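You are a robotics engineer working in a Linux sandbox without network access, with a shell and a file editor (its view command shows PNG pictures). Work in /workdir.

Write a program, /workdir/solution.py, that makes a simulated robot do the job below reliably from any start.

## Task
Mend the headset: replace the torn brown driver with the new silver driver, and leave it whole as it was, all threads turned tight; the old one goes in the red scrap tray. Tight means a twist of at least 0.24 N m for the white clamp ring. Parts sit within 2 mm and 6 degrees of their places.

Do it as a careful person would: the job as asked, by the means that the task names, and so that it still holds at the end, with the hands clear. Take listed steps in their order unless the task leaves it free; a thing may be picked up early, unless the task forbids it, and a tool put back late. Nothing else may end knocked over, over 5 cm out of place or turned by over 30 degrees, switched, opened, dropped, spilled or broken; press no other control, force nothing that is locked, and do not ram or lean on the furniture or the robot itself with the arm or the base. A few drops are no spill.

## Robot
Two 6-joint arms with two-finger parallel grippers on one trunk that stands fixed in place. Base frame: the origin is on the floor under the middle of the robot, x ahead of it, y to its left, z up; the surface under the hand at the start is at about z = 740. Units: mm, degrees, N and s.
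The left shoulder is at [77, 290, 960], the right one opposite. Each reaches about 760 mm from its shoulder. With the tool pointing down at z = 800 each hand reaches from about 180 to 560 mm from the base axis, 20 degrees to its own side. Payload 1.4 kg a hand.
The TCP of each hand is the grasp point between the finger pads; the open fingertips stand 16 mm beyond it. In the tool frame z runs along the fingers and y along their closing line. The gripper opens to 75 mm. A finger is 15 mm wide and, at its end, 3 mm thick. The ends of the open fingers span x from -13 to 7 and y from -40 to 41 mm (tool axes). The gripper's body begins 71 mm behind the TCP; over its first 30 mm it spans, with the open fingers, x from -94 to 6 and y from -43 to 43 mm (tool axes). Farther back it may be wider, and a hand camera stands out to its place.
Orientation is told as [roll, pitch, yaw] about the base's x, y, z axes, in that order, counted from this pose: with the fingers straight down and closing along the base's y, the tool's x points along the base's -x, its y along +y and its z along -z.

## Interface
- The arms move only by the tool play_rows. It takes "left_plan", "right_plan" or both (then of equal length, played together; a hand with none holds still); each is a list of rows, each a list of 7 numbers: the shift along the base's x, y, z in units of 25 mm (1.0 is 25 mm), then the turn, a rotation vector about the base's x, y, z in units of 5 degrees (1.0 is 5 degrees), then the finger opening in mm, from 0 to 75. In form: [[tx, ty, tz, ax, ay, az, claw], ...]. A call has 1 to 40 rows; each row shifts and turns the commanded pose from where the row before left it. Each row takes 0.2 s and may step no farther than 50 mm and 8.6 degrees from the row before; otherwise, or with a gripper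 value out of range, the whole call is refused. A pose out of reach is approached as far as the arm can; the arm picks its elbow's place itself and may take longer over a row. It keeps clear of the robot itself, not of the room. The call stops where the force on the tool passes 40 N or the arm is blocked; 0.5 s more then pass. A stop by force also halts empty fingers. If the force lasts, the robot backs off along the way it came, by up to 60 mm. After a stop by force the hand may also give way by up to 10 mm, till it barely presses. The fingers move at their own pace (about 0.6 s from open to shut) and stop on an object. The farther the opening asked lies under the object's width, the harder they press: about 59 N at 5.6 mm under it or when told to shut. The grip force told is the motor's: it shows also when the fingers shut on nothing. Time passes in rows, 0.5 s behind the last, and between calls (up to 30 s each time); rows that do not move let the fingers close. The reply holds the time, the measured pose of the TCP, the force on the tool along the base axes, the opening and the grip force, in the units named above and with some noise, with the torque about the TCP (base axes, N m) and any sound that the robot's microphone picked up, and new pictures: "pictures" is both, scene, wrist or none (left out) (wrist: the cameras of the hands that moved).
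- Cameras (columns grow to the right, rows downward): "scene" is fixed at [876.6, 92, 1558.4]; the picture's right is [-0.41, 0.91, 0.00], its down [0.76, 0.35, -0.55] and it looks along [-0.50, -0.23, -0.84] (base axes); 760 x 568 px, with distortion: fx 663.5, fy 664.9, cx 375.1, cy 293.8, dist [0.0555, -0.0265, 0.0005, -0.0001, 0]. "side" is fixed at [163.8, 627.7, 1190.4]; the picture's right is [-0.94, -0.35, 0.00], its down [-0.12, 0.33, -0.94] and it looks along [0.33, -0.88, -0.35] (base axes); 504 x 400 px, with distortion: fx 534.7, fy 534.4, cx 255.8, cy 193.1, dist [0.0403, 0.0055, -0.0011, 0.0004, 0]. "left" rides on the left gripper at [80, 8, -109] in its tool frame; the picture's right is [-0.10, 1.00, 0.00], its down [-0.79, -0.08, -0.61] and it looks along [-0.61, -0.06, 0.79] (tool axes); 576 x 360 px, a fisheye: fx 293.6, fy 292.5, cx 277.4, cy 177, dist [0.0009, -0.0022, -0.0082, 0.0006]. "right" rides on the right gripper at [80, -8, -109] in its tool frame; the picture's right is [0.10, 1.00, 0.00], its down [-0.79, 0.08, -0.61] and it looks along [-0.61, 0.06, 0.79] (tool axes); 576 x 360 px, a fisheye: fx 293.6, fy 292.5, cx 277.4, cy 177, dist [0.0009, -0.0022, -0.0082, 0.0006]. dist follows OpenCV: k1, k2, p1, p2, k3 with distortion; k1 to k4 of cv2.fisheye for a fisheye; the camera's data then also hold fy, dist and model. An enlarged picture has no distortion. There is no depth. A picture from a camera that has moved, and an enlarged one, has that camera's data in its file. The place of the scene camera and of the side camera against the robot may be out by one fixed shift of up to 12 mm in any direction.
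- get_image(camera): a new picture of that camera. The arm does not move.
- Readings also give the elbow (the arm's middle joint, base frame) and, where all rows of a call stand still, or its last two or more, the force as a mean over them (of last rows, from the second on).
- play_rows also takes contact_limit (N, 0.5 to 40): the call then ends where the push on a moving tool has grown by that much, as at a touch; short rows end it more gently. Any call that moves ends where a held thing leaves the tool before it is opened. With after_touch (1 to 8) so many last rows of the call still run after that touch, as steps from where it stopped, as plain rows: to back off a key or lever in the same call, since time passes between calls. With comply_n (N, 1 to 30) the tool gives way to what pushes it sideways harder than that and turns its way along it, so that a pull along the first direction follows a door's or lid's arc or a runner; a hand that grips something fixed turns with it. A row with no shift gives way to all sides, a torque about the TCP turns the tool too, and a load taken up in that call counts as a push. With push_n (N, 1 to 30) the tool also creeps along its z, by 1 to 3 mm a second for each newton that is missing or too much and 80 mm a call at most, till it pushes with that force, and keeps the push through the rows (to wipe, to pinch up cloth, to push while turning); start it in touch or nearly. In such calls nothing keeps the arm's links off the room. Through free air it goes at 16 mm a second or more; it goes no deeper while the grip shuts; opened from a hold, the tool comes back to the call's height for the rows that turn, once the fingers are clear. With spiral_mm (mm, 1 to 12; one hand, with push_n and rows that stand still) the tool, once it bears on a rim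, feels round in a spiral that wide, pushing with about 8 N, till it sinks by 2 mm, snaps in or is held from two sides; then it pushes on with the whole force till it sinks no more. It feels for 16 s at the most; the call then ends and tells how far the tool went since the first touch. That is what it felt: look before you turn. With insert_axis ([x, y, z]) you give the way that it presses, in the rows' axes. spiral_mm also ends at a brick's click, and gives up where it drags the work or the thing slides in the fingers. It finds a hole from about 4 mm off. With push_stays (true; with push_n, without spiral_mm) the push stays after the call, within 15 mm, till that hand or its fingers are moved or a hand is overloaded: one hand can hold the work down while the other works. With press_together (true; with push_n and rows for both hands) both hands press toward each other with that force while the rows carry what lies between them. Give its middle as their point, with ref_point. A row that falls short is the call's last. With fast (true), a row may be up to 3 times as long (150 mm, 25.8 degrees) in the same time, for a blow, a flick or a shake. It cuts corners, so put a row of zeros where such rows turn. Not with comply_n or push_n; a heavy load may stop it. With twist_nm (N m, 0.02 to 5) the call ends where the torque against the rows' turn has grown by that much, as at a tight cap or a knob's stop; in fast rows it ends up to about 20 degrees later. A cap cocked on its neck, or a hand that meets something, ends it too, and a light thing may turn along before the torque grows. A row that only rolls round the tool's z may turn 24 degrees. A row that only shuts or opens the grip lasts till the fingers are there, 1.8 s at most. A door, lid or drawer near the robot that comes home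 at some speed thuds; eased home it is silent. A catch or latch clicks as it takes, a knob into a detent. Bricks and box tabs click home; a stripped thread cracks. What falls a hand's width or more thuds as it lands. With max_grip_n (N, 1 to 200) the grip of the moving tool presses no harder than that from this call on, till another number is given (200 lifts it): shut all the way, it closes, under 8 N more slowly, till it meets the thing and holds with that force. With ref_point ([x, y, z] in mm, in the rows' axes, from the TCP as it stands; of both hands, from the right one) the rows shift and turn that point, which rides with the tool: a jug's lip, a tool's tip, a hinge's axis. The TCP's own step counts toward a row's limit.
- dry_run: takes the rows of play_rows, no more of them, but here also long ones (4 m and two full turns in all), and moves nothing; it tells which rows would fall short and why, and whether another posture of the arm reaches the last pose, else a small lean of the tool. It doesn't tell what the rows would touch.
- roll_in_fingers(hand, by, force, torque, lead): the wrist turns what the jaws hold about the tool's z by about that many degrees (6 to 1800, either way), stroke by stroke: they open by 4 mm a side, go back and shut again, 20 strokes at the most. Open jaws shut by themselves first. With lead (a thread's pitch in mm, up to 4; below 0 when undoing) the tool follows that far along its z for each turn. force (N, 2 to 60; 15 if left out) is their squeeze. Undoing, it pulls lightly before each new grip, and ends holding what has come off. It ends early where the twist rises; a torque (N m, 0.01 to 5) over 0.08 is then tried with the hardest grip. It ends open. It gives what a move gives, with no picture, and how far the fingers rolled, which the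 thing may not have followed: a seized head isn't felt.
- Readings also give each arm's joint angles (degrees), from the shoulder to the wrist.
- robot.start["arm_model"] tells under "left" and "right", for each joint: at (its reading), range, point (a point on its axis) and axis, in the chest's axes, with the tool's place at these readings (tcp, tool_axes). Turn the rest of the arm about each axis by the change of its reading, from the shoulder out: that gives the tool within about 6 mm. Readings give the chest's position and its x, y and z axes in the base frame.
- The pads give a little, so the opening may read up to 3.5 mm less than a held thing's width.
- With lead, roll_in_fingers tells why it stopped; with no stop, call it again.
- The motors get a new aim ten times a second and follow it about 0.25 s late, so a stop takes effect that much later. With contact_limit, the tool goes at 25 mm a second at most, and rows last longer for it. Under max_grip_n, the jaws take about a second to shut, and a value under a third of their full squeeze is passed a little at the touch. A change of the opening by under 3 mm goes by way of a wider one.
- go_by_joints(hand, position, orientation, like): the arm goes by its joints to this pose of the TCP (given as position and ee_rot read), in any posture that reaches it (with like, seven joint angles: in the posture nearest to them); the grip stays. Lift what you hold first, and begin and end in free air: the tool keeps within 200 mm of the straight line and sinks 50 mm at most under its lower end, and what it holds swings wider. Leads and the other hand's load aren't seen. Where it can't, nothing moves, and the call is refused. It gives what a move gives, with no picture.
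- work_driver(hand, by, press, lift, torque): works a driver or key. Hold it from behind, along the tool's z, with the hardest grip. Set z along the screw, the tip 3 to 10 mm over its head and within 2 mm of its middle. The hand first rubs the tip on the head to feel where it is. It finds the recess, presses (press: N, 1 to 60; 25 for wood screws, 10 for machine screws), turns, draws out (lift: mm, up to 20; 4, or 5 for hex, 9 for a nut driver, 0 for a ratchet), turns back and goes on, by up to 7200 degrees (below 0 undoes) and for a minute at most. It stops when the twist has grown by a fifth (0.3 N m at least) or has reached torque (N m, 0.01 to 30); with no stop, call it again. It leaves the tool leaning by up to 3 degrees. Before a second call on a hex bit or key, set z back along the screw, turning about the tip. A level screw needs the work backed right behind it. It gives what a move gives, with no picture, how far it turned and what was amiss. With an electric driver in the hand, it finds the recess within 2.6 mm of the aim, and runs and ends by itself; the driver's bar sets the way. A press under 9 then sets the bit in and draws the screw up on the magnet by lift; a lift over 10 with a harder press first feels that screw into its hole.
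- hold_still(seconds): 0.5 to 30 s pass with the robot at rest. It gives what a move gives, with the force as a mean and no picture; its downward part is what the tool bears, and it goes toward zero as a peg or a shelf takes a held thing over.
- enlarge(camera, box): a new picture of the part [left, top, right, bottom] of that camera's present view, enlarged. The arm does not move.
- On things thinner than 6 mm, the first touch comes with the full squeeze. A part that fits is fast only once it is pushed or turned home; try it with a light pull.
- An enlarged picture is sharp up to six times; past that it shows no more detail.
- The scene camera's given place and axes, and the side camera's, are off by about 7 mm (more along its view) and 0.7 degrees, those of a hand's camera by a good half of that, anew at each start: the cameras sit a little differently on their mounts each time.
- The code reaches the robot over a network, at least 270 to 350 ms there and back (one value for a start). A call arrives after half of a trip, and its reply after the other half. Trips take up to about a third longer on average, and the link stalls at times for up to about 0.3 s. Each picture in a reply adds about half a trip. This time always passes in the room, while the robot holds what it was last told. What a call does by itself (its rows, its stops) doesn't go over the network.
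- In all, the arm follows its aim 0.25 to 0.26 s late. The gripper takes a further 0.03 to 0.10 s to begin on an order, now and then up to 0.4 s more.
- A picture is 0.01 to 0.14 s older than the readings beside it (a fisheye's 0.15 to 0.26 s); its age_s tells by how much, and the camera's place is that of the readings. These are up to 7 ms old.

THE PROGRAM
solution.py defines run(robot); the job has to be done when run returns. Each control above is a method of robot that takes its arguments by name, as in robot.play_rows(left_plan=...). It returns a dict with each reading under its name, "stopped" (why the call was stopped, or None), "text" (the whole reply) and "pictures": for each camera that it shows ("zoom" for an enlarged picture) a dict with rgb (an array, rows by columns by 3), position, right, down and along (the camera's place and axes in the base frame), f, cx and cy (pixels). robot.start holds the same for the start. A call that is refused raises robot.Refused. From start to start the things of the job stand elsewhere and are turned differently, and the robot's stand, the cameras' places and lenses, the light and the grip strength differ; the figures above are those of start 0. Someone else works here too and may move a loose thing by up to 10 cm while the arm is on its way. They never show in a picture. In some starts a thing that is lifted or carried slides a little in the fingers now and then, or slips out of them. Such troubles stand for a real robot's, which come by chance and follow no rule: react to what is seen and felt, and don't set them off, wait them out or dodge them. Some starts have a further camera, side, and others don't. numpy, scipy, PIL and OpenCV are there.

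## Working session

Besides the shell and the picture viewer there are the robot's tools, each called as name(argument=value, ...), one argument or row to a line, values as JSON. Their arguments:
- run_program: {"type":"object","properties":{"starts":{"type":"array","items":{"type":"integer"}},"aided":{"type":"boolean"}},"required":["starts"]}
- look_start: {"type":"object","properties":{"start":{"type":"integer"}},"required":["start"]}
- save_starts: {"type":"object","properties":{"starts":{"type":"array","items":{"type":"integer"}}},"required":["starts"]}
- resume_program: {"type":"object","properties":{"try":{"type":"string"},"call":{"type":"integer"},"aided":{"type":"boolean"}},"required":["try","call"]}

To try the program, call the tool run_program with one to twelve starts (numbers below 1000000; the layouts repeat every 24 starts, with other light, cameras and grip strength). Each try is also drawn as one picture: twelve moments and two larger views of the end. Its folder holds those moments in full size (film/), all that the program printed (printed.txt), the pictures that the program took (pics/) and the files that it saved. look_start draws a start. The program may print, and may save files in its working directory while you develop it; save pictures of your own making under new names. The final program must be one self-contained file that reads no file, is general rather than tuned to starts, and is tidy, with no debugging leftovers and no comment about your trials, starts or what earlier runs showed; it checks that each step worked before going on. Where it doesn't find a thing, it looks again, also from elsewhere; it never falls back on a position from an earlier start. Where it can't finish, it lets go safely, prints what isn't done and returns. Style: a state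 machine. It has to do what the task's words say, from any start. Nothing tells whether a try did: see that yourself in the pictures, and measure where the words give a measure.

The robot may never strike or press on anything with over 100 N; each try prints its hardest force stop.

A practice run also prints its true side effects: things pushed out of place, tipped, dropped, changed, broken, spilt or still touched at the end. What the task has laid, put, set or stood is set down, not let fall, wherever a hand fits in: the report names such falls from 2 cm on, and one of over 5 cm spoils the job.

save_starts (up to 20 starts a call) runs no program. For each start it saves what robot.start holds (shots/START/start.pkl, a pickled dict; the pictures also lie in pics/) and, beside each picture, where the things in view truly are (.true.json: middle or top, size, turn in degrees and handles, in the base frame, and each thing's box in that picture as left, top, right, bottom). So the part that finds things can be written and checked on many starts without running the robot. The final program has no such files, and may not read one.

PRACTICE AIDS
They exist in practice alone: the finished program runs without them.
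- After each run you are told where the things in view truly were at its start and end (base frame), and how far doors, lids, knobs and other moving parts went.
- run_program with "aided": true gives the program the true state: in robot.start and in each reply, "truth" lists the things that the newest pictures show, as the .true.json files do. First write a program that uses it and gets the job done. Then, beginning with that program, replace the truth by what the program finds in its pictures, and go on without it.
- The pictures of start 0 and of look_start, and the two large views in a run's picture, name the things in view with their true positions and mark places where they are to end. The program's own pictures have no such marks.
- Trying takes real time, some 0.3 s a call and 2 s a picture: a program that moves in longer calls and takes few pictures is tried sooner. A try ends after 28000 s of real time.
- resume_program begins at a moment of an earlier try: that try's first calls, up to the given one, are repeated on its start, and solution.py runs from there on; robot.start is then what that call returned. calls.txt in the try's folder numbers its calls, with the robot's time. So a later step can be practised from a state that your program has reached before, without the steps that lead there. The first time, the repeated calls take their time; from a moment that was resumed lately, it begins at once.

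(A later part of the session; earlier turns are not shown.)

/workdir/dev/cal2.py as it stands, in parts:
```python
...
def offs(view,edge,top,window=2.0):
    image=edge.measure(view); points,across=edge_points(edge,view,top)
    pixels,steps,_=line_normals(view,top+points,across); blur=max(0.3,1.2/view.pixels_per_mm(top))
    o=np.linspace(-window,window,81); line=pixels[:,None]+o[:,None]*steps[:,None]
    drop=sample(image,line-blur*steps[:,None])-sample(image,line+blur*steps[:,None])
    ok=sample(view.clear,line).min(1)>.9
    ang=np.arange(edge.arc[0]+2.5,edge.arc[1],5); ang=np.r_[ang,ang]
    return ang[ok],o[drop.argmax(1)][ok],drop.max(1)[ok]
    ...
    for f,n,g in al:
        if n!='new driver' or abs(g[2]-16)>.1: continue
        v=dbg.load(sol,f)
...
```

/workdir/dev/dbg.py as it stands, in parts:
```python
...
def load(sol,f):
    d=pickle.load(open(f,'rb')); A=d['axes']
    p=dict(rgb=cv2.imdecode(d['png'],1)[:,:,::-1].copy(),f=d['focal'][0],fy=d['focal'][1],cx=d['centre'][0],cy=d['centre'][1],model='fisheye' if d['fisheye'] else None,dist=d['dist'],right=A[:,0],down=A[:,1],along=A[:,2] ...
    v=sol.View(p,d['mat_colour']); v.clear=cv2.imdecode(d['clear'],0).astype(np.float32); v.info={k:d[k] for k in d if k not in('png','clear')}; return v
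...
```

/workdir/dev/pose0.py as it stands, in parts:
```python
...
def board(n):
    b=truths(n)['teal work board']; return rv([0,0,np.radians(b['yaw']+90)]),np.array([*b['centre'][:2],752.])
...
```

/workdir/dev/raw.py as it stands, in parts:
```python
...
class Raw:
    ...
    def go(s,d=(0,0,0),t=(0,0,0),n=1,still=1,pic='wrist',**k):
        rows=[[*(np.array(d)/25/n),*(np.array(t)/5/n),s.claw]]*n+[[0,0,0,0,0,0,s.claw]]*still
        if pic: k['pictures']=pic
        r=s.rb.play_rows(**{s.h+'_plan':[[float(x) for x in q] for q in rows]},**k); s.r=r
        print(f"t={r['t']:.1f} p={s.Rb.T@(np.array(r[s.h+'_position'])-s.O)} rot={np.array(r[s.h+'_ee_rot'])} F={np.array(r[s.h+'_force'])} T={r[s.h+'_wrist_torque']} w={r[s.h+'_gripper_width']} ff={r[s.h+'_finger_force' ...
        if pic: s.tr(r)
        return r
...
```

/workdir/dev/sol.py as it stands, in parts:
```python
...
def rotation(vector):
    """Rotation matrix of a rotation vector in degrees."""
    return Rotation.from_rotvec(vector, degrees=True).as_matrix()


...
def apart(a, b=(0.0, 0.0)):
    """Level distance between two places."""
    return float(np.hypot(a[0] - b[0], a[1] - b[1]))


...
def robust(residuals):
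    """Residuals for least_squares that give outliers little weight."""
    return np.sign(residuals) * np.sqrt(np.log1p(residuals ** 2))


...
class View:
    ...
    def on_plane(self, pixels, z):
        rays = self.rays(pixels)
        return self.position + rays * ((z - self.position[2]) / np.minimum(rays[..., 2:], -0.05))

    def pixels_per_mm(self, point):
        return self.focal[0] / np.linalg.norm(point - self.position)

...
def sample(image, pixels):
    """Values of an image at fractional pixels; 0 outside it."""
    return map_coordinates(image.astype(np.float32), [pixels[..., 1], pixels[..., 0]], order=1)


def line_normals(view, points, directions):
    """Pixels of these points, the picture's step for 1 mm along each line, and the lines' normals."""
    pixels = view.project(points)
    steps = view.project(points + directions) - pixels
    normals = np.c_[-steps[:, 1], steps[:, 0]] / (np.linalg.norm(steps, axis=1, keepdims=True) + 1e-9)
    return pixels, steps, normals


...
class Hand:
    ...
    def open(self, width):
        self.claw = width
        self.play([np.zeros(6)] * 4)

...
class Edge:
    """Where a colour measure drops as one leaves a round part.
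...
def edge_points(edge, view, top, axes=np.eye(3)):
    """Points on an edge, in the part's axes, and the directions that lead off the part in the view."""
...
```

```bash
cd /workdir/dev; cat > cal3.py <<'E'
from cal2 import *
import sys
def level_fit(v,edges,top):
    for w in (2.5,1.5,1,0.8):
        rows=[]
        for e in edges:
            image=e.measure(v); points,across=edge_points(e,v,top); a,o,d=offs(v,e,top,w)
            pixels,steps,_=line_normals(v,top+points,across); oo=np.linspace(-w,w,81); ok=sample(v.clear,pixels[:,None]+oo[:,None]*steps[:,None]).min(1)>.9
            rows.append(np.c_[across[ok][:,:2],o][d>.15])
        r=np.vstack(rows); x=least_squares(lambda x:robust((r[:,:2]@x-r[:,2])/(.25*w)),[0,0]).x; top=top+[*x,0]
    return top
base=[Edge(bright,((18.15,-.35),),(125,180)),Edge(dark,((8.8,-1.3),),(0,55)),Edge(bright,((8.8,-1.3),),(125,180)),Edge(dark,((19.5,0.3),),(120,180))]
E={'sil':Edge(dark,((19.5,0.3),(19.7,-8.1))),'silver':Edge(bright,((18.15,-.35),)),'domeN':Edge(dark,((8.8,-1.3),),(0,110)),'domeF':Edge(bright,((8.8,-1.3),),(70,180))}
R={k:[] for k in E}; T={}
for f,n,g in al:
    if n!='new driver' or abs(g[2]-16)>.1: continue
    v=dbg.load(sol,f)
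    if v.position[2]>220: continue
    top=level_fit(v,base,g); ray=top-v.position; el=np.degrees(np.arcsin(-ray[2]/np.linalg.norm(ray))); T[f]=top
    for k,e in E.items(): a=np.c_[(*offs(v,e,top,1.2),)]; R[k].append(np.c_[a,np.full(len(a),el)])
pickle.dump(T,open('/tmp/drv.pk','wb'))
for k in E:
    a=np.vstack(R[k])
    for lo,hi in((0,38),(38,49),(49,90)):
        print(k,lo,hi,' '.join(f'{b}:%.1f/%.1f/%.1f'%tuple(np.percentile(a[m,1],[15,50,85]))+f'({np.median(a[m,2]):.1f})' for b in range(0,180,20) if (m:=(a[:,0]>=b)&(a[:,0]<b+20)&(a[:,3]>=lo)&(a[:,3]<hi)).sum()>3))
E
python3 cal3.py
```

```text
sil 0 38 0:-0.6/0.1/0.6(0.5) 20:-0.5/-0.3/0.2(0.5) 40:-0.4/-0.3/-0.2(0.5) 60:-0.4/-0.2/0.1(0.4) 80:0.1/0.2/0.4(0.5) 100:-0.5/0.1/0.3(0.8) 120:-0.2/0.0/0.3(1.1) 140:-0.0/0.1/0.3(1.3) 160:0.0/0.2/0.3(1.5)
sil 38 49 0:-0.3/0.1/0.7(0.5) 20:-0.1/0.2/0.4(0.5) 40:-0.1/0.3/1.0(0.4) 60:-0.1/0.4/0.8(0.2) 80:0.3/0.6/0.7(0.3) 100:-0.7/-0.6/0.3(0.5) 120:-0.6/-0.5/-0.4(0.8) 140:-0.4/-0.3/-0.2(0.8) 160:-0.4/-0.3/-0.2(0.9)
sil 49 90 0:0.1/1.1/1.2(0.4) 20:0.5/0.6/1.2(0.4) 40:0.2/1.2/1.2(0.3) 60:-0.4/0.3/0.9(0.2) 80:0.1/0.5/0.8(0.2) 100:-0.8/-0.7/0.4(0.4) 120:-0.8/-0.7/-0.5(0.7) 140:-0.6/-0.5/-0.4(0.8) 160:-0.5/-0.4/-0.4(0.9)
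silver 0 38 0:-1.1/-1.0/-0.8(1.1) 20:-1.0/-0.9/-0.8(1.0) 40:-0.9/-0.8/-0.5(1.0) 60:-0.6/-0.4/-0.1(0.8) 80:-0.2/0.0/0.2(0.5) 100:-0.1/0.0/0.2(1.2) 120:-0.1/0.0/0.2(1.8) 140:-0.1/0.1/0.1(1.9) 160:0.0/0.1/0.2(2.0)
silver 38 49 0:0.7/0.9/1.2(0.7) 20:-0.8/0.9/1.1(0.5) 40:-1.1/-0.1/0.8(0.3) 60:-0.8/0.1/0.4(0.6) 80:0.0/0.3/0.4(0.6) 100:-0.0/0.1/0.2(1.0) 120:0.0/0.1/0.1(1.5) 140:0.0/0.1/0.1(1.6) 160:0.0/0.1/0.1(1.7)
silver 49 90 0:-0.4/-0.3/1.1(1.0) 20:-0.4/-0.2/1.2(0.6) 40:-0.4/-0.0/0.9(0.4) 60:-0.7/0.2/1.1(0.4) 80:-1.1/0.1/0.4(0.5) 100:-0.1/0.1/0.2(0.8) 120:0.1/0.1/0.2(1.4) 140:0.1/0.1/0.1(1.5) 160:0.1/0.1/0.2(1.6)
domeN 0 38 0:-0.1/0.0/0.1(1.0) 20:0.0/0.1/0.5(0.5) 40:0.1/0.3/0.5(0.2) 60:0.2/0.5/0.7(0.2) 80:0.3/0.5/0.6(0.1) 100:0.3/0.4/0.6(0.1)
domeN 38 49 0:-0.6/0.1/0.5(0.7) 20:-1.1/0.1/0.3(0.8) 40:0.0/0.1/0.5(1.0) 60:0.1/0.2/0.7(0.5) 80:0.3/0.4/0.8(0.2) 100:0.4/0.5/0.7(0.1)
domeN 49 90 0:0.2/0.5/0.8(0.2) 20:0.1/0.2/0.8(0.4) 40:0.1/0.2/0.7(0.5) 60:0.2/0.3/0.8(0.3) 80:0.2/0.6/0.9(0.2) 100:0.4/0.7/0.9(0.1)
domeF 0 38 60:-0.9/-0.5/-0.2(0.1) 80:-0.7/-0.4/-0.3(0.1) 100:-0.4/-0.3/-0.2(0.1) 120:-0.3/-0.2/-0.1(0.2) 140:-0.3/-0.1/0.1(0.2) 160:-0.3/-0.2/-0.0(0.2)
domeF 38 49 60:-0.8/-0.6/-0.2(0.1) 80:-0.5/-0.4/-0.1(0.1) 100:-0.4/-0.1/0.1(0.2) 120:0.0/0.1/0.2(0.6) 140:0.1/0.2/0.2(0.9) 160:0.1/0.2/0.3(1.1)
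domeF 49 90 60:-0.6/-0.4/0.1(0.1) 80:-0.5/-0.3/0.2(0.2) 100:-0.2/0.0/0.2(0.3) 120:0.1/0.2/0.2(0.7) 140:0.1/0.1/0.2(0.7) 160:0.0/0.1/0.8(0.7)
```

```bash
cd /workdir/dev; cat > cal4.py <<'E'
from cal2 import *
def blobs(view,top):
    scale=view.pixels_per_mm(top)
    logs=np.log(cv2.GaussianBlur(view.rgb,(0,0),1).astype(np.float32)+8)
    face=np.log(cv2.medianBlur(view.rgb,int(10*scale)|1).astype(np.float32)+8)
    odd=(np.abs(logs-face).max(2)>0.2).astype(np.uint8)
    out=[]
    for outline in cv2.findContours(odd,cv2.RETR_LIST,cv2.CHAIN_APPROX_NONE)[0]:
        rim=view.on_plane(outline[:,0],top[2]); m=(rim.max(0)+rim.min(0))/2; r=np.linalg.norm(rim-m,axis=1)
        if len(rim)>12 and 1.2<r.mean()<2.8 and r.std()<0.15*r.mean() and apart(m,top)<28: out.append([*m,r.mean()])
    return np.array(out),odd
if __name__=='__main__':
  ims=[]
  for f,n,g in al:
    if n!='grille': continue
    v=dbg.load(sol,f); b,odd=blobs(v,g)
    if abs(g[2]-5.9)<.1 and len(b)==19:
        c=b[:,:2].mean(0); r=np.sort(np.linalg.norm(b[:,:2]-c,axis=1)); a=np.degrees(np.arctan2(b[:,1]-c[1],b[:,0]-c[0])); o=np.argsort(np.linalg.norm(b[:,:2]-c,axis=1))
        print(f[14:],r[0].round(2),r[1:7].mean().round(2),r[7:13].mean().round(2),r[13:].mean().round(2),b[:,3].mean().round(2),np.sort(a[o[1:7]]%60).round(0)[[0,-1]],np.sort(a[o[7:]]%30).round(0)[[0,-1]])
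    else: print(f[14:],g,len(b))
E
python3 cal4.py | awk 'NR%2==0'
```

```text
037_start0/v0374z.pkl [64.  28.6 40.4] 19
037_start4/v0464z.pkl [64.2 28.8 40.4] 20
037_start4/v0482z.pkl [64.3 28.6 39.4] 20
038_start0/v0266z.pkl [61.6 29.9 40.4] 19
038_start0/v0504z.pkl 0.01 6.43 12.63 12.66 1.96 [2. 2.] [2. 2.]
038_start0/v0513z.pkl 0.02 6.41 12.65 12.68 1.95 [2. 2.] [2. 2.]
038_start0/v0529z.pkl [59.8 30.8 67.7] 20
038_start0/v0558z.pkl 0.03 6.44 12.63 12.67 1.96 [27. 27.] [27. 27.]
038_start0/v0573z.pkl 0.01 6.46 12.67 12.7 1.96 [27. 27.] [27. 27.]
038_start0/v0586z.pkl [60.9 31.  52.7] 19
038_start0/v0629z.pkl [61.8 30.1 40.4] 19
038_start0/v0644z.pkl [61.9 30.1 44.3] 19
038_start0/v0683z.pkl 0.02 6.43 12.63 12.66 1.97 [3. 4.] [3. 4.]
038_start0/v0701z.pkl 0.03 6.43 12.66 12.7 1.96 [4. 4.] [3. 4.]
038_start0/v0714z.pkl [60.5 28.  51.7] 19
038_start0/v0772z.pkl 0.01 6.44 12.64 12.68 1.95 [27. 28.] [27. 28.]
038_start0/v0781z.pkl 0.02 6.45 12.66 12.7 1.95 [27. 28.] [27. 28.]
038_start0/v0797z.pkl [63.2 23.8 71.7] 19
038_start0/v0832z.pkl [61.  28.9 66.1] 20
038_start0/v0868z.pkl 0.04 6.41 12.62 12.67 1.96 [27. 28.] [28. 28.]
038_start0/v0875z.pkl 0.01 6.44 12.67 12.69 1.95 [27. 28.] [28. 28.]
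038_start0/v0892z.pkl [63.9 25.9 70.5] 19
038_start0/v0921z.pkl [62.8 30.2 40.4] 19
038_start2/v0260z.pkl [62.3 29.4 40.4] 20
038_start9/v0387z.pkl [63.7 30.5 40.4] 20
038_start9/v0402z.pkl [63.6 30.  39.4] 20
038_start9/v0697z.pkl 0.03 6.42 12.63 12.68 1.98 [50. 51.] [20. 21.]
038_start9/v0716z.pkl 0.02 6.45 12.65 12.7 1.97 [50. 50.] [20. 20.]
038_start9/v0724z.pkl 0.05 6.42 12.64 12.68 1.98 [50. 51.] [20. 20.]
038_start9/v0740z.pkl 0.05 6.4 12.63 12.66 1.97 [49. 50.] [19. 20.]
038_start9/v0755z.pkl [62.  28.8 52.8] 20
038_start9/v0778z.pkl 0.01 6.44 12.66 12.69 1.98 [18. 18.] [17. 18.]
038_start9/v0794z.pkl 0.03 6.45 12.69 12.74 1.98 [17. 18.] [17. 18.]
038_start9/v0809z.pkl [63.7 30.5 51.9] 19
038_start9/v0845z.pkl [62.2 29.7 50.6] 20
038_start9/v0873z.pkl [63.5 29.5 51.7] 20
038_start9/v0905z.pkl 0.02 6.45 12.67 12.71 1.98 [17. 18.] [17. 18.]
038_start9/v0920z.pkl 0.02 6.45 12.66 12.7 1.97 [17. 18.] [17. 18.]
038_start9/v0936z.pkl [65.8 30.1 51.7] 19
038_start9/v0973z.pkl [62.6 28.7 52.8] 20
038_start9/v1003z.pkl 0.01 6.42 12.63 12.66 1.97 [60. 60.] [30. 30.]
038_start9/v1005z.pkl [  27.5 -250.     5.9] 0
038_start9/v1016z.pkl 0.02 6.42 12.62 12.66 1.98 [ 0. 60.] [ 0. 30.]
038_start9/v1025z.pkl 0.03 6.44 12.67 12.7 1.99 [ 0. 60.] [ 0. 30.]
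038_start9/v1044z.pkl 0.0 6.45 12.66 12.7 1.97 [59. 60.] [29. 30.]
038_start9/v1052z.pkl 0.01 6.43 12.62 12.66 1.97 [59. 60.] [29. 30.]
038_start9/v1068z.pkl 0.02 6.45 12.66 12.69 1.98 [59. 60.] [29. 30.]
```

```bash
cd /workdir/runs; sed -n 160,175p 038_start0/log.txt | cut -c1-160; sed -n 452,500p 038_start0/log.txt | cut -c1-160; echo; awk '/at call 900/{f=1} f' 038_start9/log.txt | grep -v descend | sed -n 28,60p | cut -c1-150
```

```text
    == fit_new_driver at call 402, t=593.3, real 23:24:27
    [403] look l  tip=[-134.5  233.2  215.6] rpy=[  1.  -12.6 -29. ] jump=[5.2 2.8 2.4] n=[354, 356] w=74.9
      fit new driver: guess=[ -12.5 -147.5   16. ] top=[ -11.1 -147.    17.4] at_h=[ -10.1 -149.    16. ] lean=0.4 q=0.85
    [407] look l  tip=[ -16.1 -154.5   44.3] rpy=[ -1.9 -15.8 -44.6] jump=[-8.7 -4.2 -4.2] n=[264] w=53.8
      fit new driver: guess=[ -10.1 -149.    16. ] top=[ -11.  -148.8   18.1] at_h=[  -9.7 -150.1   16. ] lean=2.5 q=0.80
      fit new driver: guess=[  -9.7 -150.1   16. ] top=[ -11.  -148.8   18.3] at_h=[  -9.6 -150.2   16. ] lean=2.5 q=0.80
    [415] descend () {'above': 12.8} ok=True steps=3 tip-goal=[-0.6 -0.5 11.1]
    [416] look l  tip=[ -10.2 -152.3   23.2] rpy=[  0.  -16.1 -45.7] jump=[-0.9 -0.6 -0. ] n=[238] w=53.8
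      fit new driver: guess=[  -9.6 -150.2   16. ] top=[ -11.6 -148.4   17.4] at_h=[ -10.6 -149.5   16. ] lean=3.0 q=0.73
    [418] descend () {'above': 7.3} ok=True steps=1 tip-goal=[-1.3 -0.4  7.2]
    [423] descend () {'stall': 3} ok=True steps=5 tip-goal=[-0.6  0.2 -0.4]
    [425] shut 12 w=38.9 moved=[0.8 0.9 0.1] lag=[-2.   0.6  0.1]
    [426] look l  tip=[ -11.9 -149.5    9.2] rpy=[  0.1 -15.8 -45.9] jump=[-0.1 -0.4 -0.2] n=[229] w=38.9
      fit new driver: guess=[ -10.6 -149.5   16. ] top=[ -10.8 -150.3   14.1] at_h=[ -12.4 -148.6   16. ] lean=3.4 q=0.66
  setback: the fingers sit too deep or too high on the driver
fit new driver
    == fit_pad at call 1141, t=None, real 00:01:43
    [1145] look l  tip=[-65.8 162.2  64.3] rpy=[  0.7 -13.2 -18.3] jump=[3.7 3.5 1.7] n=[427] w=35.6
      fit ear pad: guess=[-84.9 124.7  31.5] None
      fit ear pad: guess=[-90.  172.5  31.5] top=[-90.1 172.8  31.8] at_h=[-90.  172.7  31.5] lean=0.3 q=0.97
  setback: the ear pad is no longer where it was
fit pad
    == fit_pad at call 1150, t=1588.2, real 00:02:08
    [1153] look l  tip=[-77.4 210.5  62.5] rpy=[  0.6 -12.4  -9.9] jump=[1.5 1.4 0.3] n=[384] w=35.6
      fit ear pad: guess=[-90.  172.7  31.5] top=[-90.2 172.9  31.4] at_h=[-90.3 172.9  31.5] lean=0.3 q=0.99
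      fit ear pad: guess=[-90.3 172.9  31.5] top=[-90.2 172.9  31.4] at_h=[-90.2 172.9  31.5] lean=0.4 q=0.99
    [1160] descend () {'above': 20} ok=True steps=4 tip-goal=[-0.6  0.6 19.5]
    [1161] look l  tip=[-82.4 211.1  39.9] rpy=[  0.  -12.2  -9.7] jump=[ 0.3  0.4 -0.2] n=[334] w=35.6
      fit ear pad: guess=[-90.2 172.9  31.5] top=[-90.2 172.8  31.2] at_h=[-90.4 172.9  31.5] lean=0.2 q=0.99
    [1164] descend () {'above': 14.5} ok=True steps=2 tip-goal=[-0.1  0.3 14.6]
    [1169] descend () {'stall': 3} ok=True steps=5 tip-goal=[-0.  -0.2  0.5]
    [1171] shut 25 w=18.4 moved=[-0.8 -0.5  0.1] lag=[-1.6 -0.1  2. ]
    [1172] look l  tip=[-84.6 210.6  21. ] rpy=[ -0.3 -11.6  -9.6] jump=[-0.2  1.1 -0.2] n=[298] w=18.4
      fit ear pad: guess=[-90.4 172.9  31.5] top=[-90.5 173.   31.4] at_h=[-90.6 173.1  31.5] lean=0.4 q=0.97
    [1177] look l  tip=[77.9 61.3 80. ] rpy=[ -0.7 -12.2 -22.6] jump=[-3.3 -3.5 -1.3] n=[288] w=18.5
      cup None
      fit ear pad: guess=[63.5 26.3 90.8] top=[63.4 26.3 91.5] at_h=[64.1 25.6 90.8] lean=0.6 q=0.73
    [1184] descend () {'above': 15} ok=True steps=3 tip-goal=[-0.1 -0.8 14.8]
    [1185] look l  tip=[78.7 62.3 61. ] rpy=[ -0.1 -11.9 -23.9] jump=[-0.2 -0.5 -0.2] n=[253] w=18.5
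      cup None
      fit ear pad: guess=[63.5 27.4 72.2] top=[63.9 27.7 72.1] at_h=[63.8 27.8 72.2] lean=0.5 q=0.67
    [1189] descend () {'above': 10} ok=True steps=2 tip-goal=[-0.3 -0.8  9.4]
    [1190] look l  tip=[78.4 62.3 55.9] rpy=[ -0.1 -12.1 -24. ] jump=[-0.3 -0.4  0.3] n=[246] w=18.5
    [1192] look l  tip=[78.2 62.7 55.3] rpy=[ -0.1 -12.  -24.2] jump=[-0.4 -1.1 -0.1] n=[249] w=18.5
    [1197] look l  tip=[77.8 63.3 52.6] rpy=[ -0.  -11.7 -24.4] jump=[-0.3 -0.1 -0.2] n=[246] w=18.5
    [1202] look l  tip=[80.1 63.  52.3] rpy=[  0.  -11.9 -24.4] jump=[-0.  -0.5  0.1] n=[247] w=18.5
    [1204] look l  tip=[78.8 63.6 50.8] rpy=[  0.  -11.6 -24.4] jump=[ 0.1  0.3 -0.1] n=[239] w=18.5
    [1212] HEARD 'snap'
    [1212] descend () {'stall': 5} ok=True steps=8 tip-goal=[-0.4  0.1  0.3]
    [1218] look l  tip=[64.7 31.7 78.4] rpy=[ -0.6 -11.7 -23.7] jump=[ 0.3  1.9 -0.3] n=[283] w=75.0
      fit ear pad: guess=[64.  28.6 58.5] top=[63.9 28.4 57.7] at_h=[63.3 28.7 58.5] lean=0.8 q=0.68
The headset is mended.

    [976] look l  tip=[ -0.8 -45.9  32.5] rpy=[  0.2 -12.8 -23.5] jump=[ 0.7 -0.1  0.6] n=[256] w=43.4
    [980] look l  tip=[ -95.6 -153.3   32.7] rpy=[  0.2 -13.1 -41.4] jump=[ 0.9 -2.2 -1. ] n=[246] w=43.4
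    [987] look l  tip=[-101.4 -148.3   11.6] rpy=[  0.  -11.8 -41.5] jump=[-0.5 -0.2  0. ] n=[162] w=43.4
fit grille
    == fit_grille at call 998, t=1380.4, real 23:49:26
    [1001] look l  tip=[ -96.  -153.6   40.1] rpy=[  0.1 -12.4 -41.5] jump=[-0.2 -0.  -0.1] n=[240] w=58.8
      fit grille: guess=[ -99.8 -148.6    5.9] top=[-101.2 -148.8    5.9] at_h=[-101.2 -148.8    5.9] lean=0.7 q=0.96
      fit grille: guess=[-101.2 -148.8    5.9] None
      fit grille: guess=[-102.5 -150.     5.9] None
      fit grille: guess=[  27.5 -250.     5.9] None
      fit grille: guess=[ -12.5 -277.5    5.9] None
  setback: the grille is no longer where it was
fit grille
    == fit_grille at call 1009, t=1394.5, real 23:49:52
    [1011] look l  tip=[-186.4  133.4  215.4] rpy=[  0.4 -10.2 -30.8] jump=[-1.8  3.2  1.5] n=[478, 489] w=74.5
      fit grille: guess=[-100.  -150.     5.9] top=[ -98.3 -153.     1.5] at_h=[-100.7 -148.2    5.9] lean=0.6 q=0.90
    [1015] look l  tip=[ -94.6 -158.4   40.8] rpy=[ -0.2 -13.6 -41.5] jump=[ 1.4 -4.1 -1.4] n=[250] w=59.0
      fit grille: guess=[-100.7 -148.2    5.9] None
      fit grille: guess=[-102.5 -150.     5.9] top=[-101.1 -149.     5.9] at_h=[-101.1 -149.     5.9] lean=0.6 q=0.99
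  setback: the grille is no longer where it was
fit grille
    == fit_grille at call 1020, t=1417.6, real 23:50:45
    [1023] look l  tip=[ -97.5 -154.9   40.8] rpy=[  0.  -12.6 -41.8] jump=[0.  0.6 0.2] n=[251] w=59.1
      fit grille: guess=[-101.1 -149.     5.9] top=[-101.1 -149.     5.9] at_h=[-101.1 -149.     5.9] lean=0.7 q=0.94
      fit grille: guess=[-101.1 -149.     5.9] top=[-101.  -149.1    6.1] at_h=[-100.9 -149.2    5.9] lean=0.6 q=0.94
    [1033] look l  tip=[-100.  -152.1   14.6] rpy=[ -0.  -11.8 -41.8] jump=[-0.8 -1.2 -0.1] n=[157] w=58.5
      fit grille: guess=[-100.9 -149.2    5.9] top=[-101.1 -148.9    5.6] at_h=[-101.3 -148.7    5.9] lean=0.5 q=0.97
    [1042] shut 15 w=43.2 moved=[ 0.   0.  -0.1] lag=[-1.5 -1.7  4.8]
    [1043] look l  tip=[-101.  -148.5    3.4] rpy=[  0.  -11.3 -41.9] jump=[ 0.6  1.1 -0.6] n=[154] w=43.2
      fit grille: guess=[-101.3 -148.7    5.9] None
  setback: the grille has tipped in the fingers
fit grille
    == fit_grille at call 1047, t=1452.5, real 23:52:29
```

```bash
cd /workdir/runs; sed -n 1,70p 038_start5/log.txt | cut -c1-170; echo; awk '/== loosen_pad/{f=1} /== unscrew/{f=0} f' 038_start9/log.txt | cut -c1-150
```

```text
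get bearings
    == get_bearings at call 0, t=0.0, real 23:06:43
    [5] look l  tip=[-117.5  110.6  209.4] rpy=[-0.5 -2.6  0.9] jump=[-15.3  -3.1  -0.9] n=[565, 566] w=74.9
    [7] look r  tip=[-167.2 -164.   210.2] rpy=[0.1 2.8 1.6] jump=[-16.4  -7.6  -2. ] n=[501, 560] w=75.0
    [10] look l  tip=[-133.5  180.7  217.5] rpy=[  0.7 -10.9 -30.1] jump=[-0.8  1.1  2.8] n=[489, 491] w=74.9
    [11] look r  tip=[-153.8 -323.5  214. ] rpy=[  0.4 -12.5  52.4] jump=[-2.6  6.4 -1.4] n=[339, 340] w=75.0
    [12] look l  tip=[-133.6  181.1  217.3] rpy=[  0.6 -10.9 -30.1] jump=[-0.   0.3 -0.1] n=[506, 508] w=74.9
      fit ear pad: guess=[60.  32.5 57.5] top=[61.4 31.5 59.2] at_h=[63.2 30.2 57.5] lean=0.4 q=0.48
loosen pad
    == loosen_pad at call 13, t=None, real 23:07:51
    [16] look l  tip=[77.4 59.4 82.4] rpy=[ -1.1 -12.4 -18.8] jump=[ 0.3 -2.   0.3] n=[284] w=42.1
      fit ear pad: guess=[63.2 30.2 58.5] top=[62.2 30.4 58.3] at_h=[62.1 30.5 58.5] lean=0.7 q=0.54
    [20] descend () {'above': 21.1} ok=True steps=3 tip-goal=[ 0.2 -0.2 21.8]
    [21] look l  tip=[77.4 59.  60.7] rpy=[ -1.1 -12.3 -18.8] jump=[ 0.4 -0.  -0.1] n=[246] w=42.1
    [29] descend () {'stall': 4} ok=False steps=8 tip-goal=[-1.   0.2  1.8]
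    [31] shut 200 w=27.2 moved=[ 1.6 -1.3  1.2] lag=[ 1.3 -0.4 24.6]
    [32] HEARD 'pop'
take pad off
    == take_pad_off at call 35, t=61.0, real 23:09:18
    [39] look l  tip=[75.9 63.9 78.2] rpy=[  0.5 -12.1 -19.1] jump=[-0.7 -1.6  0.2] n=[276] w=35.8
      fit ear pad: guess=[62.7 29.9 58.5] top=[62.7 28.7 58.3] at_h=[62.6 28.8 58.5] lean=0.7 q=0.57
    [42] descend () {'above': 20} ok=True steps=2 tip-goal=[ 0.4  0.  21. ]
    [43] look l  tip=[77.  63.9 66.7] rpy=[  0.5 -12.3 -19.1] jump=[-0.   0.  -0.1] n=[263] w=35.8
      fit ear pad: guess=[63.2 28.2 58.5] top=[62.8 28.9 58.2] at_h=[62.6 29.1 58.5] lean=0.6 q=0.53
    [46] descend () {'above': 14.5} ok=True steps=2 tip-goal=[-0.1  0.4 14.2]
    [51] descend () {'stall': 3} ok=True steps=5 tip-goal=[-1.   0.1  0.6]
    [53] shut 25 w=17.9 moved=[-0.2 -0.3  0.1] lag=[0.  0.3 1.6]
    [54] look l  tip=[76.2 64.4 46.9] rpy=[  0.5 -12.2 -19.1] jump=[ 0.2  0.3 -0.3] n=[229] w=17.9
      fit ear pad: guess=[63.3 28.4 57.5] top=[63.3 28.9 58.1] at_h=[63.8 28.4 57.5] lean=0.9 q=0.58
    [57] HEARD 'snap'
    [63] look l  tip=[72.1 65.9 56. ] rpy=[  0.5 -10.5 -19.1] jump=[-0.4  0.  -0.8] n=[247] w=17.8
      cup None
    [85] descend () {'stall': 30} ok=False steps=21 tip-goal=[-0.2 -0.2  6.8]
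loosen pad
    == loosen_pad at call 89, t=123.2, real 23:11:42
    [92] look l  tip=[77.  63.8 77.4] rpy=[  0.4 -12.1 -19. ] jump=[0.8 1.6 0.8] n=[279] w=41.9
      fit ear pad: guess=[63.3 28.4 58.5] top=[67.1 25.  65.1] at_h=[71.8 20.4 58.5] lean=4.4 q=0.51
    [99] descend () {'above': 21.1} ok=True steps=4 tip-goal=[ 0.6 -0.1 21.2]
    [100] look l  tip=[87.3 48.8 60.8] rpy=[ -0.1 -12.3 -19.1] jump=[-0.1 -0.1  0.1] n=[219] w=41.9
    [108] descend () {'stall': 4} ok=False steps=8 tip-goal=[ 0.4 -0.2  8.9]
  setback: the fingers do not get round the ear pad
loosen pad
    == loosen_pad at call 112, t=150.8, real 23:12:27
    [115] look l  tip=[85.2 49.9 76. ] rpy=[ -0.2 -12.  -19.3] jump=[-0.3 -0.4 -0.3] n=[263] w=41.8
      fit ear pad: guess=[72.5 19.7 58.5] top=[66.1 24.2 66.3] at_h=[71.  19.6 58.5] lean=4.9 q=0.49
    [121] descend () {'above': 21.1} ok=True steps=3 tip-goal=[ 0.4 -0.7 21.5]
    [122] look l  tip=[86.7 47.5 60.7] rpy=[  0.1 -12.8 -20. ] jump=[0.1 0.1 0.2] n=[222] w=41.8
    [129] descend () {'stall': 4} ok=False steps=7 tip-goal=[ 0.1 -0.3  9. ]
  setback: the fingers do not get round the ear pad
loosen pad
    == loosen_pad at call 133, t=175.9, real 23:13:06
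    [136] look l  tip=[83.2 50.4 76.1] rpy=[  0.4 -12.  -20.1] jump=[-0.4 -0.9 -0.1] n=[252] w=41.9
      fit ear pad: guess=[71.6 19.  58.5] top=[66.  24.1 66.6] at_h=[71.3 19.2 58.5] lean=5.3 q=0.51
    [141] descend () {'above': 21.1} ok=True steps=3 tip-goal=[ 1.  -0.2 21.7]
    [142] look l  tip=[88.  47.7 61.3] rpy=[  0.1 -12.5 -20.1] jump=[0.3 0.3 0.2] n=[229] w=41.9
    [150] descend () {'stall': 4} ok=False steps=8 tip-goal=[ 0.8 -0.1  9.1]
  setback: the fingers do not get round the ear pad
loosen pad
    == loosen_pad at call 155, t=202.5, real 23:13:46
    [158] look l  tip=[83.4 50.9 74.2] rpy=[  0.1 -11.8 -20. ] jump=[-0.1  0.6 -0.5] n=[251] w=41.9
      fit ear pad: guess=[71.9 18.6 58.5] top=[65.9 24.2 66.9] at_h=[71.4 18.9 58.5] lean=5.7 q=0.51
    [164] descend () {'above': 21.1} ok=True steps=3 tip-goal=[ 0.8 -0.4 20.7]
    [165] look l  tip=[88.  47.1 60.6] rpy=[  0.1 -12.8 -20. ] jump=[0.4 0.1 0.6] n=[219] w=41.9
    [171] descend () {'stall': 4} ok=False steps=6 tip-goal=[ 0.4 -0.2  9.3]
  setback: the fingers do not get round the ear pad
loosen pad
    == loosen_pad at call 176, t=227.9, real 23:14:25
    [179] look l  tip=[82.6 49.5 73. ] rpy=[  0.1 -11.9 -20. ] jump=[-0.6 -0.7 -0.8] n=[252] w=41.7
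      fit ear pad: guess=[72.  18.3 58.5] top=[66.1 24.2 66.7] at_h=[71.6 19.2 58.5] lean=5.4 q=0.51
    [184] descend () {'above': 21.1} ok=True steps=3 tip-goal=[ 2.4  0.5 21.8]

    == loosen_pad at call 13, t=None, real 23:07:49
    [16] look l  tip=[73.6 61.8 82.9] rpy=[ -0.6 -12.7 -12.3] jump=[ 0.8 -0.1 -0.3] n=[323] w=42.0
      fit ear pad: guess=[63.2 30.3 58.5] top=[62.4 30.5 57.8] at_h=[61.9 30.9 58.5] lean=0.4 q=0.57
    [21] descend () {'above': 21.1} ok=True steps=4 tip-goal=[ 0.1  0.1 21.4]
    [22] look l  tip=[73.7 60.7 60.6] rpy=[ -0.6 -12.6 -12.2] jump=[ 0.1 -0.6 -0.3] n=[284] w=42.0
    [29] descend () {'stall': 4} ok=False steps=7 tip-goal=[-2.  -0.1  2. ]
    [31] shut 200 w=26.5 moved=[ 0.8 -1.4  0.4] lag=[-2.3 -1.4 24.2]
    [32] HEARD 'pop'
    [33] HEARD 'snap'
    [38] look l  tip=[70.1 58.6 75.8] rpy=[  0.2 -11.8 -12.7] jump=[-0.6 -1.6 -0.1] n=[321] w=42.3
      fit ear pad: guess=[62.7 30.4 58.5] top=[62.9 29.4 57.8] at_h=[62.3 29.8 58.5] lean=0.5 q=0.55
    [45] descend () {'above': 21.1} ok=True steps=4 tip-goal=[-1.3  0.  19.4]
    [46] look l  tip=[73.1 60.8 59.2] rpy=[  0.1 -12.4 -12.3] jump=[0.2 0.3 0.1] n=[294] w=42.3
    [54] descend () {'stall': 4} ok=False steps=8 tip-goal=[-0.1 -0.3  2.3]
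    [56] shut 200 w=26.6 moved=[ 0.4 -1.8  0.6] lag=[ 3.6 -1.4 24.7]
    [57] HEARD 'pop'
    [58] HEARD 'snap'
take pad off
    == take_pad_off at call 59, t=99.2, real 23:10:31
    [63] look l  tip=[71.3 65.  76.2] rpy=[  0.4 -11.7 -12.3] jump=[-0.  -0.4 -0.2] n=[311] w=36.8
      fit ear pad: guess=[63.1 29.3 58.5] top=[63.5 29.1 57.7] at_h=[62.9 29.5 58.5] lean=0.6 q=0.59
    [67] descend () {'above': 20} ok=True steps=2 tip-goal=[ 0.7 -0.  19.4]
    [68] look l  tip=[73.2 65.7 65.5] rpy=[  0.1 -12.4 -12.5] jump=[-0.3  0.2  0. ] n=[307] w=36.8
      fit ear pad: guess=[63.7 29.  58.5] top=[63.5 28.9 57.4] at_h=[62.6 29.5 58.5] lean=0.5 q=0.55
    [71] descend () {'above': 14.5} ok=True steps=2 tip-goal=[ 0.1 -0.2 15.9]
    [78] descend () {'stall': 3} ok=True steps=7 tip-goal=[ 0.1 -0.1 -0.6]
    [80] shut 25 w=17.3 moved=[-0.5 -1.2  0.2] lag=[ 1.  -1.   2.3]
    [81] look l  tip=[73.9 65.6 46.1] rpy=[  0.1 -13.1 -12.9] jump=[0.3 0.8 0.2] n=[279] w=17.3
      fit ear pad: guess=[63.5 28.9 57.5] top=[64.2 29.4 56.7] at_h=[63.4 30.  57.5] lean=1.0 q=0.51
    [89] look l  tip=[69.3 68.2 56.3] rpy=[  0.6 -11.6 -12.9] jump=[-0.1  0.3 -0.5] n=[284] w=16.9
      cup None
    [120] descend () {'stall': 30} ok=False steps=30 tip-goal=[-0.6  0.3  1.3]
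loosen pad
    == loosen_pad at call 123, t=173.6, real 23:12:59
    [126] look l  tip=[69.7 65.2 70.6] rpy=[  0.4 -11.5 -12.6] jump=[ 0.   1.5 -0. ] n=[326] w=42.0
      fit ear pad: guess=[63.5 28.9 58.5] top=[64.  31.7 57.5] at_h=[63.2 32.2 58.5] lean=0.4 q=0.55
    [132] descend () {'above': 21.1} ok=True steps=3 tip-goal=[ 0.6 -0.5 21.7]
    [133] look l  tip=[75.9 61.8 61.7] rpy=[ -0.2 -12.7 -12.3] jump=[ 0.3 -0.2  0.6] n=[287] w=42.0
    [143] descend () {'stall': 4} ok=False steps=10 tip-goal=[ 0.1 -0.3  1.6]
    [145] shut 200 w=26.7 moved=[ 0.5 -1.   1. ] lag=[ 4.4 -0.4 28.8]
    [146] HEARD 'pop'
    [147] HEARD 'snap'
    [152] look l  tip=[70.2 59.2 75.9] rpy=[  0.2 -11.7 -12.6] jump=[-0.6 -2.5 -0.3] n=[316] w=42.6
      fit ear pad: guess=[64.  31.7 58.5] top=[64.  31.1 57.8] at_h=[63.5 31.4 58.5] lean=0.4 q=0.53
    [158] descend () {'above': 21.1} ok=True steps=3 tip-goal=[-1.  -0.1 18.9]
    [159] look l  tip=[73.8 61.6 58.7] rpy=[  0.1 -12.5 -12.2] jump=[-0.1  0.   0.4] n=[287] w=42.6
    [167] descend () {'stall': 4} ok=False steps=8 tip-goal=[-0.   0.2  2.1]
    [169] shut 200 w=26.5 moved=[ 0.4 -1.4  1.1] lag=[ 2.9 -3.2 27. ]
    [171] HEARD 'pop'
take pad off
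    == take_pad_off at call 173, t=248.9, real 23:15:20
    [177] look l  tip=[72.  66.1 73.7] rpy=[  0.3 -11.7 -12.1] jump=[-0.1 -0.  -0.3] n=[318] w=36.4
      fit ear pad: guess=[64.3 30.9 58.5] top=[64.4 30.7 58.9] at_h=[64.6 30.5 58.5] lean=0.3 q=0.53
    [183] descend () {'above': 20} ok=True steps=2 tip-goal=[-1.7  0.6 18.7]
    [184] look l  tip=[73.2 67.4 64.5] rpy=[  0.  -11.8 -12.3] jump=[-0.1  0.1  0.1] n=[309] w=36.4
      fit ear pad: guess=[65.4 30.  58.5] top=[64.4 30.8 58.8] at_h=[64.6 30.6 58.5] lean=0.5 q=0.51
    [187] descend () {'above': 14.5} ok=True steps=2 tip-goal=[-0.1  0.4 15.8]
    [192] descend () {'stall': 3} ok=True steps=5 tip-goal=[-1.4  0.7  0.1]
    [194] shut 25 w=17.7 moved=[-0.5 -0.2 -0. ] lag=[ 0.1 -0.5  2.8]
    [195] look l  tip=[73.5 67.4 47.2] rpy=[ -0.  -11.9 -12.3] jump=[-0.   0.5 -0.2] n=[279] w=17.7
      fit ear pad: guess=[65.5 30.  57.5] top=[64.8 30.8 58.6] at_h=[65.9 30.  57.5] lean=1.1 q=0.51
    [202] look l  tip=[71.1 67.8 56.3] rpy=[ -0.1 -11.  -12.3] jump=[ 0.1  0.1 -0.3] n=[293] w=17.7
      cup None
    [208] look l  tip=[-77.6 147.6  47.5] rpy=[  0.5 -12.5  -4.8] jump=[0.5 1.  1.3] n=[444] w=17.7
    [213] descend () {'above': 9} ok=True steps=4 tip-goal=[-0.8  0.7  9. ]
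    [214] look l  tip=[-81.9 147.4  30. ] rpy=[  0.4 -12.   -4.8] jump=[ 0.2  0.7 -0.1] n=[407] w=17.7
    [218] descend () {'stall': 4} ok=True steps=4 tip-goal=[0.8 0.2 0.2]
unscrew ring
```

```bash
cd /workdir/dev; cat raw.py; ls ../runs/038_start9 | grep job; sed -n 28,36p ../runs/038_start9/calls.txt | cut -c1-260; python3 -c "
import json;d=json.load(open('/workdir/shots/9/pics/000_scene.true.json')) if False else None" ; ls /workdir/shots | head -30 | tr '\n' ' '; ls /workdir/shots/0 /workdir/shots/0/pics
```

```text
import numpy as np,sys
from lib1 import board
np.set_printoptions(precision=1,suppress=True,linewidth=220)
class Raw:
    def __init__(s,robot,n,h='left'): s.rb=robot; s.Rb,s.O=board(n); s.h=h; s.claw=0; s.keys=('pad','ring','headset')
    def go(s,d=(0,0,0),t=(0,0,0),n=1,still=1,pic='wrist',**k):
        rows=[[*(np.array(d)/25/n),*(np.array(t)/5/n),s.claw]]*n+[[0,0,0,0,0,0,s.claw]]*still
        if pic: k['pictures']=pic
        r=s.rb.play_rows(**{s.h+'_plan':[[float(x) for x in q] for q in rows]},**k); s.r=r
        print(f"t={r['t']:.1f} p={s.Rb.T@(np.array(r[s.h+'_position'])-s.O)} rot={np.array(r[s.h+'_ee_rot'])} F={np.array(r[s.h+'_force'])} T={r[s.h+'_wrist_torque']} w={r[s.h+'_gripper_width']} ff={r[s.h+'_finger_force']} {r['stopped'] or ''} {[l for l in r['text'].splitlines() if 'sound' in l or 'heard' in l]}")
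        if pic: s.tr(r)
        return r
    def tr(s,r):
        print('    ',' '.join(f"{t['name'].split()[-1 if 'driver' not in t['name'] else 0]}{s.Rb.T@(np.array(t['centre'])-s.O)}{t['yaw']:.0f}/{t['tilt']}" for t in r.get('truth') or [] if 'centre' in t and any(k in t['name'] for k in s.keys) and 'leaflet' not in t['name']))
job_0000_get_bearings.pk
job_0013_loosen_pad.pk
job_0059_take_pad_off.pk
job_0123_loosen_pad.pk
job_0173_take_pad_off.pk
job_0221_unscrew_ring.pk
job_0333_take_ring_off.pk
job_0382_take_grille_off.pk
job_0438_take_old_driver_out.pk
job_0483_scrap_old_driver.pk
job_0528_check_tray.pk
job_0533_fit_new_driver.pk
job_0571_fit_new_driver.pk
job_0691_fit_grille.pk
job_0719_fit_grille.pk
job_0773_fit_grille.pk
job_0900_fit_grille.pk
job_0998_fit_grille.pk
job_1009_fit_grille.pk
job_1020_fit_grille.pk
job_1047_fit_grille.pk
28 44.9 s play_rows
29 45.9 s play_rows
30 47.5 s play_rows
31 55.0 s play_rows
32 56.2 s play_rows
33 58.5 s play_rows
34 61.3 s play_rows
35 62.3 s play_rows
36 63.7 s play_rows
0 1 10 11 12 13 14 15 16 17 18 19 2 20 21 22 23 24 25 26 27 28 29 3 30 31 32 33 34 35 /workdir/shots/0:
pics
start.pkl

/workdir/shots/0/pics:
000_left.json
000_left.png
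000_left.true.json
000_right.json
000_right.png
000_right.true.json
000_scene.json
000_scene.png
000_scene.true.json
000_side.json
000_side.png
000_side.true.json
```

```bash
cd /workdir/dev; grep -n "def board" -A8 lib1.py; cat > /workdir/solution.py <<'E'
import sys; sys.path.insert(0,'/workdir/dev')
from raw import *
import sol
def run(robot):
    R=Raw(robot,9); s=robot.start
    tool=sol.Rotation.from_euler('xyz',s['left_ee_rot'],degrees=True).as_matrix()@sol.FINGERS_DOWN
    ahead=np.cross(tool[:,1],sol.UP)
    def roll(a):
        t=a*ahead; d=(tool-sol.rotation(t)@tool)@sol.TIP; R.go(d,t)
    R.go()
    for i in range(6): roll(2.5)
    for w in (24,27,30,42):
        R.claw=w; R.go(still=3)
    R.go((0,0,30),n=5); R.go((0,0,25),n=3)
E
python3 -c "import lib1; print(lib1.board(9))"
```

```text
(array([[1., 0., 0.],
       [0., 1., 0.],
       [0., 0., 1.]]), array([485., 165., 752.]))
```

resume_program(
  try="038_start9",
  call=31,
  aided=true,
)

```text
start 9: the program ran to its end; ended at 75 s after 13 calls; force stops 0; side effects: none; picture: runs/039_start9/film.png
truly, at the start (base frame, mm): new silver driver middle [617.0, -34.0, 760.0], turned 136.0 degrees; copper grille middle [547.0, 195.0, 789.0], turned -90.0 degrees; white clamp ring middle [547.0, 195.0, 787.0], turned -90.0 degrees; grey ear pad middle [547.0, 195.0, 793.0], turned -90.0 degrees; torn brown driver middle [547.0, 195.0, 783.0], turned -90.0 degrees; scrap top [470.0, -50.0, 756.0], turned 36.0 degrees; one-ear headset middle [487.0, 197.0, 768.0], turned -90.0 degrees; teal work board middle [485.0, 165.0, 756.0], turned -90.0 degrees; red scrap tray middle [470.0, -50.0, 763.0], turned 36.0 degrees
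truly, at the end (base frame, mm): new silver driver middle [617.0, -34.0, 760.0], turned 136.0 degrees; copper grille middle [549.0, 196.0, 789.0], turned -91.0 degrees; white clamp ring middle [549.0, 195.0, 787.0], turned -86.0 degrees; grey ear pad middle [549.0, 195.0, 794.0], turned -91.0 degrees; torn brown driver middle [549.0, 195.0, 783.0], turned -91.0 degrees; scrap top [470.0, -50.0, 756.0], turned 36.0 degrees; one-ear headset middle [489.0, 198.0, 768.0], turned -90.0 degrees; teal work board middle [485.0, 165.0, 756.0], turned -90.0 degrees; headset leaflet middle [782.0, 86.0, 873.0], turned -85.0 degrees; red scrap tray middle [470.0, -50.0, 763.0], turned 36.0 degrees
t=54.8 p=[71.1 61.  55.5] rot=[ -2.5 -11.3 -12.2] F=[0.5 0.6 8.1] T=[-0.15, 0.13, -0.07] w=26.3 ff=54.1  []
     ring[63. 29. 35.]-85/0 pad[62. 28. 41.]-90/0 headset[ 3. 32. 16.]-90/0
t=56.2 p=[71.  60.3 55.7] rot=[ -1.8 -11.4 -12.4] F=[1.8 1.3 9.7] T=[-0.34, 0.25, -0.14] w=26.2 ff=54.1  ['heard: pop']
     ring[63. 29. 35.]-85/0 pad[62. 28. 41.]-90/0 headset[ 3. 32. 16.]-90/0
t=57.6 p=[71.1 59.4 55.4] rot=[ -0.2 -11.3 -12.6] F=[-0.9  2.2 10.1] T=[-0.78, 0.08, -0.17] w=26.2 ff=54.6  []
     ring[63. 29. 35.]-85/0 pad[62. 28. 41.]-90/1 headset[ 3. 31. 17.]-90/0
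t=59.0 p=[71.1 58.9 55.7] rot=[  1.9 -11.2 -13. ] F=[-0.4  2.5 10.6] T=[-0.82, 0.06, -0.13] w=26.2 ff=53.8  []
     ring[63. 29. 35.]-85/0 pad[63. 27. 42.]-90/1 headset[ 3. 31. 17.]-90/0
t=60.4 p=[71.2 58.  56.3] rot=[  4.3 -11.1 -13.5] F=[-0.7  2.2  6.6] T=[-0.93, 0.26, -0.19] w=26.3 ff=54.3  []
     ring[63. 29. 35.]-85/0 pad[63. 27. 42.]-90/2 headset[ 3. 31. 17.]-90/0
t=61.7 p=[71.5 57.2 57.2] rot=[  8.5 -11.1 -14.4] F=[ 0.  -0.5  6.8] T=[-0.43, 0.3, -0.12] w=26.1 ff=54.3  []
     ring[64. 29. 35.]-86/0 pad[63. 26. 43.]-90/4 headset[ 4. 32. 16.]-91/0
t=63.1 p=[71.3 56.1 57.4] rot=[ 11.1 -11.  -15. ] F=[-0.5  0.4  8.1] T=[-0.46, 0.2, -0.06] w=25.3 ff=54.0  []
     ring[64. 29. 35.]-86/0 pad[63. 25. 43.]-90/5 headset[ 4. 32. 16.]-91/0
t=65.7 p=[71.7 56.8 59.3] rot=[ 11.  -11.1 -15. ] F=[1.  0.2 1.6] T=[-0.09, 0.03, 0.02] w=26.2 ff=9.9  []
     ring[64. 29. 35.]-86/0 pad[63. 25. 44.]-90/5 headset[ 4. 32. 16.]-91/0
t=67.4 p=[72.1 58.3 60.4] rot=[ 11.5 -11.1 -15. ] F=[-1.   0.1  1.7] T=[-0.03, -0.01, -0.03] w=28.2 ff=6.4  []
     ring[64. 30. 35.]-86/0 pad[64. 29. 42.]-91/1 headset[ 4. 33. 16.]-90/0
t=69.2 p=[72.  58.3 60.4] rot=[ 11.4 -11.1 -15.2] F=[ 0.6 -0.1  0.5] T=[0.01, 0.04, 0.0] w=30.0 ff=0.2  []
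     ring[64. 30. 35.]-86/0 pad[64. 29. 42.]-91/0 headset[ 4. 33. 16.]-90/0
t=71.1 p=[72.  58.8 60.3] rot=[ 11.6 -11.1 -15.1] F=[0.6 1.2 1.3] T=[0.01, -0.02, 0.0] w=42.1 ff=0.0  []
     ring[64. 30. 35.]-86/0 pad[64. 30. 42.]-91/0 headset[ 4. 33. 16.]-90/0
t=73.3 p=[72.8 58.1 65. ] rot=[ 12.8 -10.9 -15.1] F=[-5.2  1.3 -0.7] T=[-0.03, -0.01, -0.01] w=42.2 ff=0.0  []
     ring[64. 30. 35.]-86/0 pad[64. 30. 42.]-91/0 headset[ 4. 33. 16.]-90/0
t=75.1 p=[68.2 59.5 76.4] rot=[ 12.8  -9.4 -15. ] F=[-1.   0.9 -1.1] T=[-0.01, -0.01, -0.05] w=42.2 ff=0.1  []
     ring[64. 30. 35.]-86/0 pad[64. 30. 42.]-91/0 headset[ 4. 33. 16.]-90/0
```

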